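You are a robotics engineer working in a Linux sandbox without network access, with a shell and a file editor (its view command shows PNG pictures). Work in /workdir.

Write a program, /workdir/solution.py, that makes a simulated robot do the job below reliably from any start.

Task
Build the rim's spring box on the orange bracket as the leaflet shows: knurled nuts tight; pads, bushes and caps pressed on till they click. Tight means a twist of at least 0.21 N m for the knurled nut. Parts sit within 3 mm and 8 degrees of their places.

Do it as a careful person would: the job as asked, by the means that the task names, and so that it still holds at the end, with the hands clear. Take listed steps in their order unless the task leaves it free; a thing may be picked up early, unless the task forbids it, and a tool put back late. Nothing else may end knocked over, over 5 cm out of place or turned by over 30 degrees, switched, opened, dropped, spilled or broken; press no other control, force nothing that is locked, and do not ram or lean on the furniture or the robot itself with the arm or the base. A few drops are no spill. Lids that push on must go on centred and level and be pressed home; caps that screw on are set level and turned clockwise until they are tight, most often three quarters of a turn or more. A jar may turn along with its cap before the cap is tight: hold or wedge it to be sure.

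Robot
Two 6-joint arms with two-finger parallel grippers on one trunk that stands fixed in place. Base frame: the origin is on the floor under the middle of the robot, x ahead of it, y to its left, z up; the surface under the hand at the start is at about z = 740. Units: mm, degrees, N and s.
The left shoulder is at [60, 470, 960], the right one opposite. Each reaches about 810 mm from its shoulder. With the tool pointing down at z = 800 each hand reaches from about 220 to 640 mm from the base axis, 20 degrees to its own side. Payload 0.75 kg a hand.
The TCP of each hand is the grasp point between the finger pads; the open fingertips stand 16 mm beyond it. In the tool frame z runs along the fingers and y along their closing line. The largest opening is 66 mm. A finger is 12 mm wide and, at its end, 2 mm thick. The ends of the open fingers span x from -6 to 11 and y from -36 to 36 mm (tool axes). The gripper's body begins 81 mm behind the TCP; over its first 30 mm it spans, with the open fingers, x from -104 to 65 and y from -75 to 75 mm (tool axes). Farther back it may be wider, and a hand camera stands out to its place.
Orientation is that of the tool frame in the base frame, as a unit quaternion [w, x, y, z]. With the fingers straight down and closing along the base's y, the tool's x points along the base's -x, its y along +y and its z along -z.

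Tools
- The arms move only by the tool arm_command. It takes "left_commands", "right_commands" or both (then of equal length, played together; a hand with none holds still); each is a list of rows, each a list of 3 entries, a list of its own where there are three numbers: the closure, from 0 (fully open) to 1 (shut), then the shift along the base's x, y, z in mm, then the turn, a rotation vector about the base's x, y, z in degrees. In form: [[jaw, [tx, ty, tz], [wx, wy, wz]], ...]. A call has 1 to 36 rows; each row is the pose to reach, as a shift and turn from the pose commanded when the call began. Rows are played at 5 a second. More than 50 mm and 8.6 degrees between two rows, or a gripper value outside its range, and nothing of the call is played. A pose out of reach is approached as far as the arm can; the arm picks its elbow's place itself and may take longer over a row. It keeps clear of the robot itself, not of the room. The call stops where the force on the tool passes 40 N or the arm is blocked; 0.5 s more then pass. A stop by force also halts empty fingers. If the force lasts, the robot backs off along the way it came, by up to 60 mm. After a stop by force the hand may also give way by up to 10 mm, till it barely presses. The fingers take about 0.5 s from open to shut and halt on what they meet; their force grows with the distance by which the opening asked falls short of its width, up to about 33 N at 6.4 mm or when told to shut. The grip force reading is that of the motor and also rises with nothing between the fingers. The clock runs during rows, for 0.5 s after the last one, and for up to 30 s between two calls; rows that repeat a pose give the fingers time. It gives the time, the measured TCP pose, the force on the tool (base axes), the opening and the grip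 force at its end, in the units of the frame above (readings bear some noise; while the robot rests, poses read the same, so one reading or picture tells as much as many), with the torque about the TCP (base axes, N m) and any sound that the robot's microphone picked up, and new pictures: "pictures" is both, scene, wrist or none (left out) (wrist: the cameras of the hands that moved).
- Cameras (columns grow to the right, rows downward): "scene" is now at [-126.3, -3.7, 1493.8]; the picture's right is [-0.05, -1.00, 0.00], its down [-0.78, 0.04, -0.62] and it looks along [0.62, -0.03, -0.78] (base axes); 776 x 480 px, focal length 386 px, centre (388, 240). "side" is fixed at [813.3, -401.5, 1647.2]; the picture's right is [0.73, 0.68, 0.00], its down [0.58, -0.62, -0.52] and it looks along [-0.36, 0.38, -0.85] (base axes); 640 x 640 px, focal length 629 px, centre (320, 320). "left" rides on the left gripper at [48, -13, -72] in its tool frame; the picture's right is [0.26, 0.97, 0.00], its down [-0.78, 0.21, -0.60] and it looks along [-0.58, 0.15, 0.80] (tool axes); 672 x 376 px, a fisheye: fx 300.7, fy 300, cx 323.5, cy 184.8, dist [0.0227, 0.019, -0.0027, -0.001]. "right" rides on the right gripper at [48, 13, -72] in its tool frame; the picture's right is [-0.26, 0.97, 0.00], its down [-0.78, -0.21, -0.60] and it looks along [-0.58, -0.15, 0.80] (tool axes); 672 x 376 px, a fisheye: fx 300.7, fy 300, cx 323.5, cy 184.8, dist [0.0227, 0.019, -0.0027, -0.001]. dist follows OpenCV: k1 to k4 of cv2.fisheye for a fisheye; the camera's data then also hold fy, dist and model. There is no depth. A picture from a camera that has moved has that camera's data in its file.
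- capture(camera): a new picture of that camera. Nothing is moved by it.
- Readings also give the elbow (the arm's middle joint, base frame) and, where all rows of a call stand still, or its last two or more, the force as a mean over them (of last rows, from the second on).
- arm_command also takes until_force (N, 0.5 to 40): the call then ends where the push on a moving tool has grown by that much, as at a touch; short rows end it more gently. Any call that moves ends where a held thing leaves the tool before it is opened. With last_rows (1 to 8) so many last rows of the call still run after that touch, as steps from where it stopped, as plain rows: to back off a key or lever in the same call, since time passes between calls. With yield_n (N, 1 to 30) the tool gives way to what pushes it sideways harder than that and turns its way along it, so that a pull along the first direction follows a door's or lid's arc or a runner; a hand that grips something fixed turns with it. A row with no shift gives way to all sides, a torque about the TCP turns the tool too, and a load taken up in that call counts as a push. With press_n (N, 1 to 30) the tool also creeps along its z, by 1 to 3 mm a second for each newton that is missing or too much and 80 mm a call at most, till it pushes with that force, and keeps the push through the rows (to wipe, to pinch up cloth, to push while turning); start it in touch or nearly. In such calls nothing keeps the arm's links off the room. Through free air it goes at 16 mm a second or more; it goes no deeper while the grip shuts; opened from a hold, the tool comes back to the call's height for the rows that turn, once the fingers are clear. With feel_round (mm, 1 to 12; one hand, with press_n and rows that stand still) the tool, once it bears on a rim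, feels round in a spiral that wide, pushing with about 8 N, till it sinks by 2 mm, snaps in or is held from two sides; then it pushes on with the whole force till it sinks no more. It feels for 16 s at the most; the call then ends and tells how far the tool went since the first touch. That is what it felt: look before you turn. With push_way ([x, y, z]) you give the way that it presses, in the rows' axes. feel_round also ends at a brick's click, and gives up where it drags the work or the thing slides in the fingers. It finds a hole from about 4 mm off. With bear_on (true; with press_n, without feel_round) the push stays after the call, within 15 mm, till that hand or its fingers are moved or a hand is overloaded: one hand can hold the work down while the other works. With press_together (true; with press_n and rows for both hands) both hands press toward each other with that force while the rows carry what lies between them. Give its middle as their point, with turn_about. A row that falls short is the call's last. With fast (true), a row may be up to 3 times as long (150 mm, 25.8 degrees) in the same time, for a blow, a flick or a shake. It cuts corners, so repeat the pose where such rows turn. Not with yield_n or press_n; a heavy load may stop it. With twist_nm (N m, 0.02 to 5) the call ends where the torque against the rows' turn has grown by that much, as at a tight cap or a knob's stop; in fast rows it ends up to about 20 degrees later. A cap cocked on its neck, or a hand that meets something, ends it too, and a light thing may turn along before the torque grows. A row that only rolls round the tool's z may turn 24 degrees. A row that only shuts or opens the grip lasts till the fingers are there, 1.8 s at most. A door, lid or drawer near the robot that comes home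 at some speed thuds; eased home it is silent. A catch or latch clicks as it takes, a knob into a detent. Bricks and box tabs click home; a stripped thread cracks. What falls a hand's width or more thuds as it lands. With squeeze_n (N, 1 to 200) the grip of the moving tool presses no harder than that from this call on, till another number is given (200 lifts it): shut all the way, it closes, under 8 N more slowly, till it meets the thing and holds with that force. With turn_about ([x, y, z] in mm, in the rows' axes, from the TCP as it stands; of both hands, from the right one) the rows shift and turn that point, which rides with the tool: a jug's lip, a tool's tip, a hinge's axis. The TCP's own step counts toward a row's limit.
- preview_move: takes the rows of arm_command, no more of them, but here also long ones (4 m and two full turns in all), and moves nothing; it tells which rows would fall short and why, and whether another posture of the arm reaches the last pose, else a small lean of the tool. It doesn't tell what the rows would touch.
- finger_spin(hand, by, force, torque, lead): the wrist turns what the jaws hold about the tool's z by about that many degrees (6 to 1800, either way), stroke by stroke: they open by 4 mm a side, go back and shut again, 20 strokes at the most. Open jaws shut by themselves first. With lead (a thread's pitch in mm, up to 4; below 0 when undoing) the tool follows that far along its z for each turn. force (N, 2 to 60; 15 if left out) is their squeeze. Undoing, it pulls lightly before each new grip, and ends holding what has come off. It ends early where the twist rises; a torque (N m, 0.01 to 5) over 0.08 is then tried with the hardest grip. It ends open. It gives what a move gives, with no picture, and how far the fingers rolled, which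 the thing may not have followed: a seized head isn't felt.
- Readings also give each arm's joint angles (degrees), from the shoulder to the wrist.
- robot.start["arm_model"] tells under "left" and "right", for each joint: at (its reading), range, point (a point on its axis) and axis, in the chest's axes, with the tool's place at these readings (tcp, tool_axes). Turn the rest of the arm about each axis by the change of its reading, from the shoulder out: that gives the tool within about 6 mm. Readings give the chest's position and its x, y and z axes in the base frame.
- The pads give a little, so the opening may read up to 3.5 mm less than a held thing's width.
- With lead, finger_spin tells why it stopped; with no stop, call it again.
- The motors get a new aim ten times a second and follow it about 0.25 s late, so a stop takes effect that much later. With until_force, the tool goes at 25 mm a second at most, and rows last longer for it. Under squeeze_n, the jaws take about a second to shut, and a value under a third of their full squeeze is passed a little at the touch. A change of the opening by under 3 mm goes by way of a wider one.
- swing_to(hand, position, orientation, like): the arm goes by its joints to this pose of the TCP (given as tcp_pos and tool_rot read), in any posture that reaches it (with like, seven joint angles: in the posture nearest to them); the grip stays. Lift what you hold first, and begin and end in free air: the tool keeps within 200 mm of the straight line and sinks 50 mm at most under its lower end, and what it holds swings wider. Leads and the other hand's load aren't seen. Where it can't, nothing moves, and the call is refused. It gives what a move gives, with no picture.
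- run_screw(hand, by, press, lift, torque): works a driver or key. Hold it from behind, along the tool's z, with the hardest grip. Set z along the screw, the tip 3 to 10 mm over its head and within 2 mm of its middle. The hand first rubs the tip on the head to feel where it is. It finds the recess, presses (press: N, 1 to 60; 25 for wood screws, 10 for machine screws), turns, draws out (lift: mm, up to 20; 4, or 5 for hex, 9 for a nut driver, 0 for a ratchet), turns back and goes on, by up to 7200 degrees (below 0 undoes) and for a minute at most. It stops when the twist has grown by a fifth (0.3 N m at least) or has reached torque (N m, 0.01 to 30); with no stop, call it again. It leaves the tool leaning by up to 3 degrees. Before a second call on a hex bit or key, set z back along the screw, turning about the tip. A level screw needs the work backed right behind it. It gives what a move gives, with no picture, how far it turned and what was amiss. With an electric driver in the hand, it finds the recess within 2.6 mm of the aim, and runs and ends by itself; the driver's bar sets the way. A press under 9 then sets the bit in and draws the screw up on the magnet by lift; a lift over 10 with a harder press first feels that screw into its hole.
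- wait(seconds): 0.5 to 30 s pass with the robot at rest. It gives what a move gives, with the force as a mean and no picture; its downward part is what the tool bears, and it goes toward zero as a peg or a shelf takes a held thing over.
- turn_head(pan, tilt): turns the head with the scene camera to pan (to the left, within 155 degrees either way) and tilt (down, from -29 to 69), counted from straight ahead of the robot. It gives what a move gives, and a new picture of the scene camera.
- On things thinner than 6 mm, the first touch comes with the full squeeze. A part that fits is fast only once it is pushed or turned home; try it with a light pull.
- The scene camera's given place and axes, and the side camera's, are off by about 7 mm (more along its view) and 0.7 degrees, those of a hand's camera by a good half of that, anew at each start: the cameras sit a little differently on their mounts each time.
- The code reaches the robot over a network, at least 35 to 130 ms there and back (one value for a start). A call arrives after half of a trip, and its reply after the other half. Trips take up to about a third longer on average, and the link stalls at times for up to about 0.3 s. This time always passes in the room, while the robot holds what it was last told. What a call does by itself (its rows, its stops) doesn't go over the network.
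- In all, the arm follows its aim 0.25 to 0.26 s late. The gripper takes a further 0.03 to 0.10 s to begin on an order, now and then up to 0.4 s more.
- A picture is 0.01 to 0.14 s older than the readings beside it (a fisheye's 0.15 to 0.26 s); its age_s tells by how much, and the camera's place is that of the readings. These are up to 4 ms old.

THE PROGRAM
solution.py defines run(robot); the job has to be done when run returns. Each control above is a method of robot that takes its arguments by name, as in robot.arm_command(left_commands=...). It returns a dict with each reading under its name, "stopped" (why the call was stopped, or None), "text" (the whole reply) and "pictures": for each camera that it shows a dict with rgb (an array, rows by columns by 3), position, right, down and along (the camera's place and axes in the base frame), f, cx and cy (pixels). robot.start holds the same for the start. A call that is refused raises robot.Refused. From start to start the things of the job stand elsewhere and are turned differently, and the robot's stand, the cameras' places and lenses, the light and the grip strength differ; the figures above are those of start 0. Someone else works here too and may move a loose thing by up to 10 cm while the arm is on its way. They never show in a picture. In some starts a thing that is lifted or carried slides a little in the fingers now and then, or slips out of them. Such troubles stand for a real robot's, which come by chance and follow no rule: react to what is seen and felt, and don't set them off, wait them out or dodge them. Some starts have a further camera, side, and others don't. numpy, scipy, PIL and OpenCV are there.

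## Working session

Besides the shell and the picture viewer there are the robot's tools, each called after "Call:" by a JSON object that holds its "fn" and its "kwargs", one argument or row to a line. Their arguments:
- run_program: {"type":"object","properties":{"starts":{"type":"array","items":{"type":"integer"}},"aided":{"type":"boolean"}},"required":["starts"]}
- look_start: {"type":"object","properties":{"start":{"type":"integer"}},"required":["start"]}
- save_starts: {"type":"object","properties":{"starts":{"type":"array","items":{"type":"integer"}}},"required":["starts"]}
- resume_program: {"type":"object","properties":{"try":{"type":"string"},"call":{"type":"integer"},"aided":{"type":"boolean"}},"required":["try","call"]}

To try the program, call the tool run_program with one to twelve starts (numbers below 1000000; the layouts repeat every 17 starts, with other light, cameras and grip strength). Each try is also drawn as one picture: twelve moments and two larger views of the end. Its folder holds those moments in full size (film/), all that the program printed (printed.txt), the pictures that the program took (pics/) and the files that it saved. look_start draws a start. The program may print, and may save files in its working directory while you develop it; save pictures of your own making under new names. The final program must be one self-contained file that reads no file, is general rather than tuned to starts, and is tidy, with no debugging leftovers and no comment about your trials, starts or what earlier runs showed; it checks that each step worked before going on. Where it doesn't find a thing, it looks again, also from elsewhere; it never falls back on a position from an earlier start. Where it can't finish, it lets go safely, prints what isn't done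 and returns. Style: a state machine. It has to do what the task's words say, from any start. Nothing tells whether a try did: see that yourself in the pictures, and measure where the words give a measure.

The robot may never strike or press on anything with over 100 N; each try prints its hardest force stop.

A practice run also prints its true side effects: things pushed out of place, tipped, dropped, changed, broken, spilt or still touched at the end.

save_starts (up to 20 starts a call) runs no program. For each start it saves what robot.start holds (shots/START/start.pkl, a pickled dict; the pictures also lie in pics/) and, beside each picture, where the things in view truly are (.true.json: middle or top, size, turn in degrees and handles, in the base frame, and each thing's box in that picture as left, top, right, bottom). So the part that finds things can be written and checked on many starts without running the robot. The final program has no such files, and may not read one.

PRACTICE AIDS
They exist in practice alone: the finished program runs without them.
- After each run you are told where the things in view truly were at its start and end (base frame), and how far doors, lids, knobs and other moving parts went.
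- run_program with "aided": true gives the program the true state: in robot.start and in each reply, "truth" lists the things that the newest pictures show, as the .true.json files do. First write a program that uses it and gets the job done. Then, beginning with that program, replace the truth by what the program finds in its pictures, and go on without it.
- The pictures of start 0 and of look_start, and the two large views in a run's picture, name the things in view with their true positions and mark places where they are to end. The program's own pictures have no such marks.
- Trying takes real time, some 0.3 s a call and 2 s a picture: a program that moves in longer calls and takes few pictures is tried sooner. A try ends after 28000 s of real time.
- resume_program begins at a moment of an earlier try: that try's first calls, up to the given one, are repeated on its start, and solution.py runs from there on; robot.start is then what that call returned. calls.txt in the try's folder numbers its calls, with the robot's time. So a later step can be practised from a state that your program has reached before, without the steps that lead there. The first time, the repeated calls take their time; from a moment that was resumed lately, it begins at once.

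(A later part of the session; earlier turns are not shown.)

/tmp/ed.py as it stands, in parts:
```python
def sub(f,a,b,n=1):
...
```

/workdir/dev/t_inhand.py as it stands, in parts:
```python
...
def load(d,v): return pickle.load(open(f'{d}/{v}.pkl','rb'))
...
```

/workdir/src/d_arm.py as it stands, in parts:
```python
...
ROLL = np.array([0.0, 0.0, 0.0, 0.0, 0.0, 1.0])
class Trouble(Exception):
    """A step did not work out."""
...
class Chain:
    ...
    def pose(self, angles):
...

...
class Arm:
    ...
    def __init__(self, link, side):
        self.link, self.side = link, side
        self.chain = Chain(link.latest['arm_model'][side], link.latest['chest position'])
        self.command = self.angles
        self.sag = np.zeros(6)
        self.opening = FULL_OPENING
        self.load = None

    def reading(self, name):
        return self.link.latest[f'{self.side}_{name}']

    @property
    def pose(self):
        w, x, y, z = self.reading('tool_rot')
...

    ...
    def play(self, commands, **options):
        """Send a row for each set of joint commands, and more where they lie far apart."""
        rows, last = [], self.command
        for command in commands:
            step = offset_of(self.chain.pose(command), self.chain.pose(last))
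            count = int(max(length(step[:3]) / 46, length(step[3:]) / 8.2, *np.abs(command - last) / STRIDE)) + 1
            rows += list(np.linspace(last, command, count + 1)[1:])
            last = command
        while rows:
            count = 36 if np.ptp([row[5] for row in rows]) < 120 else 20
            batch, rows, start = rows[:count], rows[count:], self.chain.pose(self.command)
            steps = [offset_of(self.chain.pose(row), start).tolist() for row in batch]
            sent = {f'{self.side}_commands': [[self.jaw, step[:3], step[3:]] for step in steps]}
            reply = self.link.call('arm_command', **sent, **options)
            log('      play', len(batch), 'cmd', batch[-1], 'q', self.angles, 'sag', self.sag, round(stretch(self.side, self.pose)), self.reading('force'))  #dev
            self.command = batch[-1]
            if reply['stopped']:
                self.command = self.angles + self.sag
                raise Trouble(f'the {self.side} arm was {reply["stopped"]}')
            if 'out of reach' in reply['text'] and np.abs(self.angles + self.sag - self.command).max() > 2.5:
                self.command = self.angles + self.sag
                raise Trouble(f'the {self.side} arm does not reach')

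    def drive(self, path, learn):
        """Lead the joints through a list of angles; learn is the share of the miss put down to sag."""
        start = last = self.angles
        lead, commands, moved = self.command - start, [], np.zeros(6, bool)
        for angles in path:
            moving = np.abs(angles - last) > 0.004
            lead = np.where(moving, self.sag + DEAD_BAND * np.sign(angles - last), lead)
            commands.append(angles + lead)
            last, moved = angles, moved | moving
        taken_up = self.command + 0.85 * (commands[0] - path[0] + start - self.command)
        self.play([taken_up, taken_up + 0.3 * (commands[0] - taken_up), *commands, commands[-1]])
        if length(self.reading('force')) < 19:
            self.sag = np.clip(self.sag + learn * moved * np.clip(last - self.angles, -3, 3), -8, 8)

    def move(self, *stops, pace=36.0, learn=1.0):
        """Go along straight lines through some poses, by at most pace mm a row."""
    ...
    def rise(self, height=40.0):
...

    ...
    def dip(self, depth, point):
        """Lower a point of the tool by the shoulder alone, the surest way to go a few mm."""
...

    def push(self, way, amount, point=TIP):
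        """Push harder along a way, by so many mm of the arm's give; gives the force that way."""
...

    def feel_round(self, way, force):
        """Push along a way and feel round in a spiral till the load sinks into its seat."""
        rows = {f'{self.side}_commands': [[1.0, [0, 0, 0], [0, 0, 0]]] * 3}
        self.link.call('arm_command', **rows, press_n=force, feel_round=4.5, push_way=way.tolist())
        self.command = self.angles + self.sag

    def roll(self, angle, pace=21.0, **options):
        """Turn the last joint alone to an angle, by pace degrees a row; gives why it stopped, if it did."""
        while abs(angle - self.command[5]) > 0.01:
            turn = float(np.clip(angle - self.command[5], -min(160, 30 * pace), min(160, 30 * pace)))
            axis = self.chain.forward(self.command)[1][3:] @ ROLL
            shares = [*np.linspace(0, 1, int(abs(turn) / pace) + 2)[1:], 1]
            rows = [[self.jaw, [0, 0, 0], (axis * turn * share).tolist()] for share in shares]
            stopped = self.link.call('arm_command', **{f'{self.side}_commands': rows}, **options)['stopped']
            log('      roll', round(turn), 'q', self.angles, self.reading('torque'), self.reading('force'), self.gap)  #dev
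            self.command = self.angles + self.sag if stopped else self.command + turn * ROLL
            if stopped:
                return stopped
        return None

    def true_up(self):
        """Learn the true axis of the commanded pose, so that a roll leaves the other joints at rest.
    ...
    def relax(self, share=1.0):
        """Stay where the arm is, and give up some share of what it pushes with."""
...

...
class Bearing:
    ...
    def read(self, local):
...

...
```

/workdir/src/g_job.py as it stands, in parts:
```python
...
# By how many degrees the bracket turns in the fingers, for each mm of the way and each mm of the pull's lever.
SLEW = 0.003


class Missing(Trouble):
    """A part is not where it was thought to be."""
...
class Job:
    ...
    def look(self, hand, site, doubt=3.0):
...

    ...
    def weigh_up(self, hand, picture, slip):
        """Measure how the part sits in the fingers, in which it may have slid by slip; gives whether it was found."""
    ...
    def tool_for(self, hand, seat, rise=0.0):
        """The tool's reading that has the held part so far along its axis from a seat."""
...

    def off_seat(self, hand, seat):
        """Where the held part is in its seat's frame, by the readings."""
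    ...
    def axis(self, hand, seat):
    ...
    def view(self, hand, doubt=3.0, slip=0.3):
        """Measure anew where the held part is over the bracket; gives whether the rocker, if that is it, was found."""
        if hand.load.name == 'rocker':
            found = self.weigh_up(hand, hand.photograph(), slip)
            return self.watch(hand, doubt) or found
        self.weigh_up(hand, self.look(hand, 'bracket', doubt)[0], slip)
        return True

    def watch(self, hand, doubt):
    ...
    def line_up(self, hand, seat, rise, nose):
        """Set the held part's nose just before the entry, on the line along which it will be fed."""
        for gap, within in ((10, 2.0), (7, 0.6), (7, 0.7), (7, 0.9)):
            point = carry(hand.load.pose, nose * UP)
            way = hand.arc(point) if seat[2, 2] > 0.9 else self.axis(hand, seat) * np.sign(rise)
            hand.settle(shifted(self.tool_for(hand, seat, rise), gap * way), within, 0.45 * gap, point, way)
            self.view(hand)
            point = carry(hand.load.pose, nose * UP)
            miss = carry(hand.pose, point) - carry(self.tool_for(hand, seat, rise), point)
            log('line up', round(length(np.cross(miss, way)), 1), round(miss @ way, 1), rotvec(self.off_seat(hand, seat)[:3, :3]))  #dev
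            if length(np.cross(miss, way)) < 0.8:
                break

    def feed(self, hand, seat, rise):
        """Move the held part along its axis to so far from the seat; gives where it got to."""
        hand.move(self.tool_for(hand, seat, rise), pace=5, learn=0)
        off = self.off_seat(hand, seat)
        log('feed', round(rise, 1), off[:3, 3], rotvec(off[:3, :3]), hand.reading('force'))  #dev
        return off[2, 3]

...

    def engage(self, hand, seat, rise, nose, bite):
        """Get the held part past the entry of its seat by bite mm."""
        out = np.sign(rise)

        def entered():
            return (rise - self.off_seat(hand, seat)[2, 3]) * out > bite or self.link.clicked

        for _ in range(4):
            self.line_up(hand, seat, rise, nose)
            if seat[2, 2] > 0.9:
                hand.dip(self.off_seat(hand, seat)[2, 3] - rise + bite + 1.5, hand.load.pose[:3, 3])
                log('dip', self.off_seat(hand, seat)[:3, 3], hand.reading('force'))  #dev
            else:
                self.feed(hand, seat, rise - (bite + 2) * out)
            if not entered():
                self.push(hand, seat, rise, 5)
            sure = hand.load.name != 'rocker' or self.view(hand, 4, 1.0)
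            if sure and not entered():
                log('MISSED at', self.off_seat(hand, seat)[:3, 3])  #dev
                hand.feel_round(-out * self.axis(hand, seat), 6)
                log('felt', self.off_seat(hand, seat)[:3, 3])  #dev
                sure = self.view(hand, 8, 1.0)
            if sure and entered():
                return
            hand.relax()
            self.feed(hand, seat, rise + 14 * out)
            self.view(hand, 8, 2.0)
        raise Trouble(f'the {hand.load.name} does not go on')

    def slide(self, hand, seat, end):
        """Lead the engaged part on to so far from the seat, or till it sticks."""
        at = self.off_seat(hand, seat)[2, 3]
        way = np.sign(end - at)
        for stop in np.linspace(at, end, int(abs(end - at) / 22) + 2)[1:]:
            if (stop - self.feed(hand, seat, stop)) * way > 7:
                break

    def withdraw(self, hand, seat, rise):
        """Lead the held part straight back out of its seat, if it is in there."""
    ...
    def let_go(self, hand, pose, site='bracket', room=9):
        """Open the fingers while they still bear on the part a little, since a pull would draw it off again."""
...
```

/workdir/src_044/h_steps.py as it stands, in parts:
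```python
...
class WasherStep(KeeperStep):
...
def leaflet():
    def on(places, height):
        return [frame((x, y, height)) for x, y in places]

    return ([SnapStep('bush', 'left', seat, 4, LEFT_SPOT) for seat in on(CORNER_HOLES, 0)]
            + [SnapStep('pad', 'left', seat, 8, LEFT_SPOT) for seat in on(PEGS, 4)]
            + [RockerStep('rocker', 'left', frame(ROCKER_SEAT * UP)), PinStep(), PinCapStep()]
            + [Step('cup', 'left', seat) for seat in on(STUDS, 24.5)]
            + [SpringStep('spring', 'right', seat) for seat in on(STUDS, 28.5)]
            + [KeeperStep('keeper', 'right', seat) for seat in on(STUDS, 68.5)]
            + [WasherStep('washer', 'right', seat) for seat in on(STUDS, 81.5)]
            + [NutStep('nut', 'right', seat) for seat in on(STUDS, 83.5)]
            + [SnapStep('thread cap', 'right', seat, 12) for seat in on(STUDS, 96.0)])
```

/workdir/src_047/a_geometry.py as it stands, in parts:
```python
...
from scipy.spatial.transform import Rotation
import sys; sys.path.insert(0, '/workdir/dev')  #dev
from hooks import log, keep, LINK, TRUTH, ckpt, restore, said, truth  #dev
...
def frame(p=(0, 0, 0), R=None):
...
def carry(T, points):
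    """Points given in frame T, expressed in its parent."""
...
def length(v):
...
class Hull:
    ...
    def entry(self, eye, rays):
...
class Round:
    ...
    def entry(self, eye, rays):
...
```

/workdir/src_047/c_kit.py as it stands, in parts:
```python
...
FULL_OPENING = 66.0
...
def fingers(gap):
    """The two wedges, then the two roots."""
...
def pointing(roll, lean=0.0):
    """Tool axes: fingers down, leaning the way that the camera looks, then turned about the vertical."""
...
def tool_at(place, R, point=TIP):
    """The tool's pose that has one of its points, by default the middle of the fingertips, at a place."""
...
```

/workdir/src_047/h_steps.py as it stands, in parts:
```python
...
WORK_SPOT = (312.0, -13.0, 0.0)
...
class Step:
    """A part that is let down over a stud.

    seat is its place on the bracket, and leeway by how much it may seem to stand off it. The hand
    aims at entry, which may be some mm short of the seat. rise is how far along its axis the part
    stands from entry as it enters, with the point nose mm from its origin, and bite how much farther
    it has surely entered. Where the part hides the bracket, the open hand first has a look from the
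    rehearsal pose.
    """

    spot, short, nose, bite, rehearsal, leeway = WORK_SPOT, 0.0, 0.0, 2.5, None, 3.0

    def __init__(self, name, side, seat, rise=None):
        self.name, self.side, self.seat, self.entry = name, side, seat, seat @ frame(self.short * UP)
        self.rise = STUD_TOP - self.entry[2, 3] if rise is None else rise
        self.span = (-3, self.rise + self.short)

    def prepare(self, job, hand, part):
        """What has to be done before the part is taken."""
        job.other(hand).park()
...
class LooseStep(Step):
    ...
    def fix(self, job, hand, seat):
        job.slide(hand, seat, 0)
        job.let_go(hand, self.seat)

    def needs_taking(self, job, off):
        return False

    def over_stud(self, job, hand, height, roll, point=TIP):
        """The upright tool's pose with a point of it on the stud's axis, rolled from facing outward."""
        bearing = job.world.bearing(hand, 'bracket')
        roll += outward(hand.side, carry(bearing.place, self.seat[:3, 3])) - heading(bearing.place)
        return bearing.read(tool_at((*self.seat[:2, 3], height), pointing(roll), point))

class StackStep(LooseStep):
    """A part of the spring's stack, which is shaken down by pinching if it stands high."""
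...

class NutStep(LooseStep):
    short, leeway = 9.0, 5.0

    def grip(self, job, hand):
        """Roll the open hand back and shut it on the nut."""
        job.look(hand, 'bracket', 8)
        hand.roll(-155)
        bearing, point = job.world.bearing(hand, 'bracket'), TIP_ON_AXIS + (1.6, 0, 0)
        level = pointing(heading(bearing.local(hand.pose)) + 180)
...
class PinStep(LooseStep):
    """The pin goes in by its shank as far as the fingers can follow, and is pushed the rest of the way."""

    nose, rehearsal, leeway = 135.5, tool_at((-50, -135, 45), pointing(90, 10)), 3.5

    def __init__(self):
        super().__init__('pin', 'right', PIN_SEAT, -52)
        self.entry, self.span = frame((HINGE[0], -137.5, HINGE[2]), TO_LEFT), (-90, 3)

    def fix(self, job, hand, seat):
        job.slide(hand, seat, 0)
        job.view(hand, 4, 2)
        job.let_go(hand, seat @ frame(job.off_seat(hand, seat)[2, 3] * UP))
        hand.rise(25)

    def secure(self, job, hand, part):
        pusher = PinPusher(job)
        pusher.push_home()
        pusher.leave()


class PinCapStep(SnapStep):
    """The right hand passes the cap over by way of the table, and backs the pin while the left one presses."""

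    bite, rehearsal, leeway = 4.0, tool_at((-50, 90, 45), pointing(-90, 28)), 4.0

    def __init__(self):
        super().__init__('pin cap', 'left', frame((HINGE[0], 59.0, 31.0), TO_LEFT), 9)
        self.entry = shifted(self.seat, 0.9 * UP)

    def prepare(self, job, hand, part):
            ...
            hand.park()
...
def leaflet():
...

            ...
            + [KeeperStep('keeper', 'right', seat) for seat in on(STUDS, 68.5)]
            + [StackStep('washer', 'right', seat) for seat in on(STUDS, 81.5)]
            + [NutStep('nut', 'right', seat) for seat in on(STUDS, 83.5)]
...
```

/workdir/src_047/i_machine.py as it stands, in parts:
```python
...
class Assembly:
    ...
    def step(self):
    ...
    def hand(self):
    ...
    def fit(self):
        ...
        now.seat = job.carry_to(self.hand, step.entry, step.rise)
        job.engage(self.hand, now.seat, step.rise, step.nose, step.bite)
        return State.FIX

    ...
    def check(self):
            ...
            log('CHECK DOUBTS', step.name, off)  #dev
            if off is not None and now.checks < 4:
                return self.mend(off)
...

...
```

```bash
cd /workdir; cat > dev/p48.py <<'E'
import sys; sys.path.insert(0,'/workdir/dev')
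from ed import *
D,G,H,I='src/d_arm.py','src/g_job.py','src/h_steps.py','src/i_machine.py'
sub(D,'''            if reply['stopped']:
                self.command = self.angles + self.sag
                raise''','''            if reply['stopped']:
                self.start_afresh()
                raise''')
sub(D,'''.max() > 2.5:
                self.command = self.angles + self.sag
''','''.max() > 2.5:
                self.start_afresh()
''')
sub(D,'''push_way=way.tolist())
        self.command = self.angles + self.sag
''','''push_way=way.tolist())
        self.start_afresh()
''')
sub(D,'''            self.command = self.angles + self.sag if stopped else self.command + turn * ROLL
            if stopped:
                return stopped
''','''            if stopped:
                self.start_afresh()
                return stopped
            self.command = self.command + turn * ROLL
''')
sub(D,'''        self.command = self.angles
        self.sag = np.zeros(6)
        self.opening = FULL_OPENING
        self.load = None
''','''        self.opening = FULL_OPENING
        self.load = None
        self.start_afresh()

    def start_afresh(self):
        """Take the measured pose for the commanded one, as the robot does after a stop."""
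        self.command, self.sag = self.angles, np.zeros(6)
''')
sub(D,'-3, 3), -8, 8)','-3, 3), -12, 12)')

sub(G,'''SLEW = 0.003
''','''SLEW = 0.003
# Parts that may tip in the fingers when they bear on a stud's end, and then seem to have entered.
TIPPING = ('rocker', 'washer')
''')
sub(G,'''        """Measure anew where the held part is over the bracket; gives whether the rocker, if that is it, was found."""''',
'''        """Measure anew where the held part is over the bracket; gives False if it may have tipped in the fingers."""''')
sub(G,'''        self.weigh_up(hand, self.look(hand, 'bracket', doubt)[0], slip)
        return True
''','''        return self.weigh_up(hand, self.look(hand, 'bracket', doubt)[0], slip) or hand.load.name not in TIPPING
''')
sub(G,'''on the line along which it will be fed."""''','''on the line along which it will be fed; gives the miss."""''')
sub(G,'''            if length(np.cross(miss, way)) < 0.8:
                break

    def feed(self, hand, seat, rise):''','''            if length(np.cross(miss, way)) < 0.8:
                break
        return length(np.cross(miss, way))

    def feed(self, hand, seat, rise, learn=0.0):''')
sub(G,'''hand.move(self.tool_for(hand, seat, rise), pace=5, learn=0)''','''hand.move(self.tool_for(hand, seat, rise), pace=5, learn=learn)''')
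s=open(G).read()
a=s.index('    def engage('); b=s.index('    def slide(')
s=s[:a]+'''    def engage(self, hand, seat, rise, nose, bite, patience):
        """Get the held part past the entry of its seat by bite mm; after patience misses the hand feels for it."""
        out = np.sign(rise)

        def in_line():
            return length(carry(self.off_seat(hand, seat), nose * UP)[:2]) < 4

        def entered():
            return self.link.clicked or ((rise - self.off_seat(hand, seat)[2, 3]) * out > bite and in_line())

        for misses in range(5):
            if self.line_up(hand, seat, rise, nose) > 2.5:
                continue
            if seat[2, 2] > 0.9:
                hand.dip(self.off_seat(hand, seat)[2, 3] - rise + bite + 1.5, hand.load.pose[:3, 3])
                log('dip', self.off_seat(hand, seat)[:3, 3], hand.reading('force'))  #dev
            else:
                self.feed(hand, seat, rise - (bite + 2) * out)
            if in_line() and not entered():
                self.push(hand, seat, rise, 5)
            upright = hand.load.name not in TIPPING or self.view(hand, 4, 1.0)
            log('MISSED at', self.off_seat(hand, seat)[:3, 3], upright) if not (upright and entered()) else 0  #dev
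            if upright and in_line() and not entered() and misses >= patience:
                hand.feel_round(-out * self.axis(hand, seat), 6)
                log('felt', self.off_seat(hand, seat)[:3, 3])  #dev
                upright = self.view(hand, 8, 1.0)
            if upright and entered():
                return
            hand.relax()
            self.withdraw(hand, seat, rise)
            self.view(hand, 8, 2.0)
        raise Trouble(f'the {hand.load.name} does not go on')

'''+s[b:]
open(G,'w').write(s)

sub(H,'''    it has surely entered. Where the part hides the bracket, the open hand first has a look from the
    rehearsal pose.
    """

    spot, short, nose, bite, rehearsal, leeway = WORK_SPOT, 0.0, 0.0, 2.5, None, 3.0
''','''    it has surely entered. The hand lines it up anew patience times before it feels for the entry.
    Where the part hides the bracket, the open hand first has a look from the rehearsal pose.
    """

    spot, short, nose, bite, patience, rehearsal, leeway = WORK_SPOT, 0.0, 0.0, 2.5, 0, None, 3.0
''')
sub(H,'''class NutStep(LooseStep):''','''class WasherStep(StackStep):
    patience = 2


class NutStep(LooseStep):''')
sub(H,"[StackStep('washer'","[WasherStep('washer'")
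sub(H,'''    nose, rehearsal, leeway = 135.5, tool_at((-50, -135, 45), pointing(90, 10)), 3.5
''','''    nose, patience, rehearsal, leeway = 135.5, 2, tool_at((-50, -135, 45), pointing(90, 10)), 3.5
''')
sub(H,'''        job.slide(hand, seat, 0)
        job.view(hand, 4, 2)
        job.let_go(hand, seat @ frame(job.off_seat(hand, seat)[2, 3] * UP))
        hand.rise(25)
''','''        job.slide(hand, seat, 0)
        for _ in range(4):
            job.view(hand, 4, 2)
            off = job.off_seat(hand, seat)[2, 3]
            log('pin in', job.off_seat(hand, seat)[:3, 3])  #dev
            if off > -9:
                job.let_go(hand, seat @ frame(off * UP))
                return hand.rise(25)
            job.feed(hand, seat, min(off + 18, 0), learn=0.6)
        raise Trouble('the pin sticks in its hole')
''')
sub(H,'''    bite, rehearsal, leeway = 4.0, tool_at((-50, 90, 45), pointing(-90, 28)), 4.0
''','''    bite, patience, rehearsal, leeway = 4.0, 3, tool_at((-50, 90, 45), pointing(-90, 28)), 4.0
''')
sub(I,'step.nose, step.bite)','step.nose, step.bite, step.patience)')
sub(I,'now.checks < 4','now.checks < 6')
E
python3 dev/p48.py; cat dev/ed.py | head -20; diff -r src_047 src -x __pycache__ | grep -c '^[<>]'; grep -n "def withdraw" -A7 src/g_job.py
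```

```text
def sub(f,a,b,n=1):
    p='/workdir/src/'+f; t=open(p).read()
    assert t.count(a)>=1,(f,a)
    assert n==0 or t.count(a)==n,(f,a,t.count(a))
    open(p,'w').write(t.replace(a,b))
def block(f,start,end,new):
    p='/workdir/src/'+f; t=open(p).read()
    i=t.index(start); j=t.index(end,i+1) if end else len(t)
    open(p,'w').write(t[:i]+new+t[j:])
0
422:    def withdraw(self, hand, seat, rise):
423-        """Lead the held part straight back out of its seat, if it is in there."""
424-        off, out = self.off_seat(hand, seat)[:3, 3], np.sign(rise)
425-        if length(off[:2]) < 25 and (off[2] - rise) * out < 5:
426-            hand.move(shifted(hand.pose, (rise + 14 * out - off[2]) * self.axis(hand, seat)), pace=5, learn=0)
427-
428-    # Letting go
429-Traceback (most recent call last):
  File "/workdir/dev/p48.py", line 4, in <module>
    sub(D,'''            if reply['stopped']:
    ~~~^^^^^^^^^^^^^^^^^^^^^^^^^^^^^^^^^^^^^^
                    self.command = self.angles + self.sag
                    ^^^^^^^^^^^^^^^^^^^^^^^^^^^^^^^^^^^^^
                    raise''','''            if reply['stopped']:
                    ^^^^^^^^^^^^^^^^^^^^^^^^^^^^^^^^^^^^^^^^^^^^
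                    self.start_afresh()
                    ^^^^^^^^^^^^^^^^^^^
                    raise''')
                    ^^^^^^^^^
  File "/workdir/dev/ed.py", line 2, in sub
    p='/workdir/src/'+f; t=open(p).read()
                           ~~~~^^^
FileNotFoundError: [Errno 2] No such file or directory: '/workdir/src/src/d_arm.py'
```

```bash
cd /workdir; sed -i "s#'src/d_arm.py','src/g_job.py','src/h_steps.py','src/i_machine.py'#'d_arm.py','g_job.py','h_steps.py','i_machine.py'#; s#open(G)#open('src/'+G)#; s#open(G,'w')#open('src/'+G,'w')#" dev/p48.py; python3 dev/p48.py && diff -r src_047 src -x __pycache__ | grep -c '^[<>]'; python3 build.py && python3 -c "import final" && cat solution.py; cat src/head.txt; sed -n 1,60p src/a_geometry.py
```

```text
92
2461 lines
import sys; sys.path.insert(0,'/workdir/src')
from i_machine import *
"""Builds the rim's spring box on the orange bracket, in the leaflet's order.

The head finds the bracket, the rocker, the trays and the rack. The bracket is slid to where both
hands reach it. Each part is then found, taken, lined up and fitted under the eye of the hand's
camera, by fitting the kit's shapes to the edges in the picture, and is checked before the next one.
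A part that is moved or slips is searched for and taken again. Assembly is the state machine.
"""
import re
from enum import Enum
from functools import lru_cache

import cv2
import numpy as np
from scipy.linalg import block_diag
from scipy.spatial import ConvexHull
from scipy.spatial.transform import Rotation
import sys; sys.path.insert(0, '/workdir/dev')  #dev
from hooks import log, keep, LINK, TRUTH, ckpt, restore, said, truth  #dev

# ----------------------------------------------------------------------------
# Frames (4 x 4 matrices, mm and degrees)
# ----------------------------------------------------------------------------

UP = np.array([0.0, 0.0, 1.0])


def rot(x=0.0, y=0.0, z=0.0):
    """Rotation matrix of a rotation vector."""
    return Rotation.from_rotvec([x, y, z], degrees=True).as_matrix()


def rotvec(R):
    return Rotation.from_matrix(R).as_rotvec(degrees=True)


def frame(p=(0, 0, 0), R=None):
    T = np.eye(4)
    T[:3, 3] = p
    if R is not None:
        T[:3, :3] = R
    return T


def inv(T):
    return frame(-T[:3, :3].T @ T[:3, 3], T[:3, :3].T)


def carry(T, points):
    """Points given in frame T, expressed in its parent."""
    return np.asarray(points, float) @ T[:3, :3].T + T[:3, 3]


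def shifted(T, d):
    """T moved along its parent's axes."""
    return frame(T[:3, 3] + d, T[:3, :3])


def twist(v):
    """Frame of a shift v[:3] and a turn v[3:]."""
    return frame(v[:3], rot(*v[3:]))


def untwist(T):
    return np.r_[T[:3, 3], rotvec(T[:3, :3])]


def offset_of(goal, T):
```

```bash
cd /workdir; cp -r src src_048
```

```text
(no output)
```

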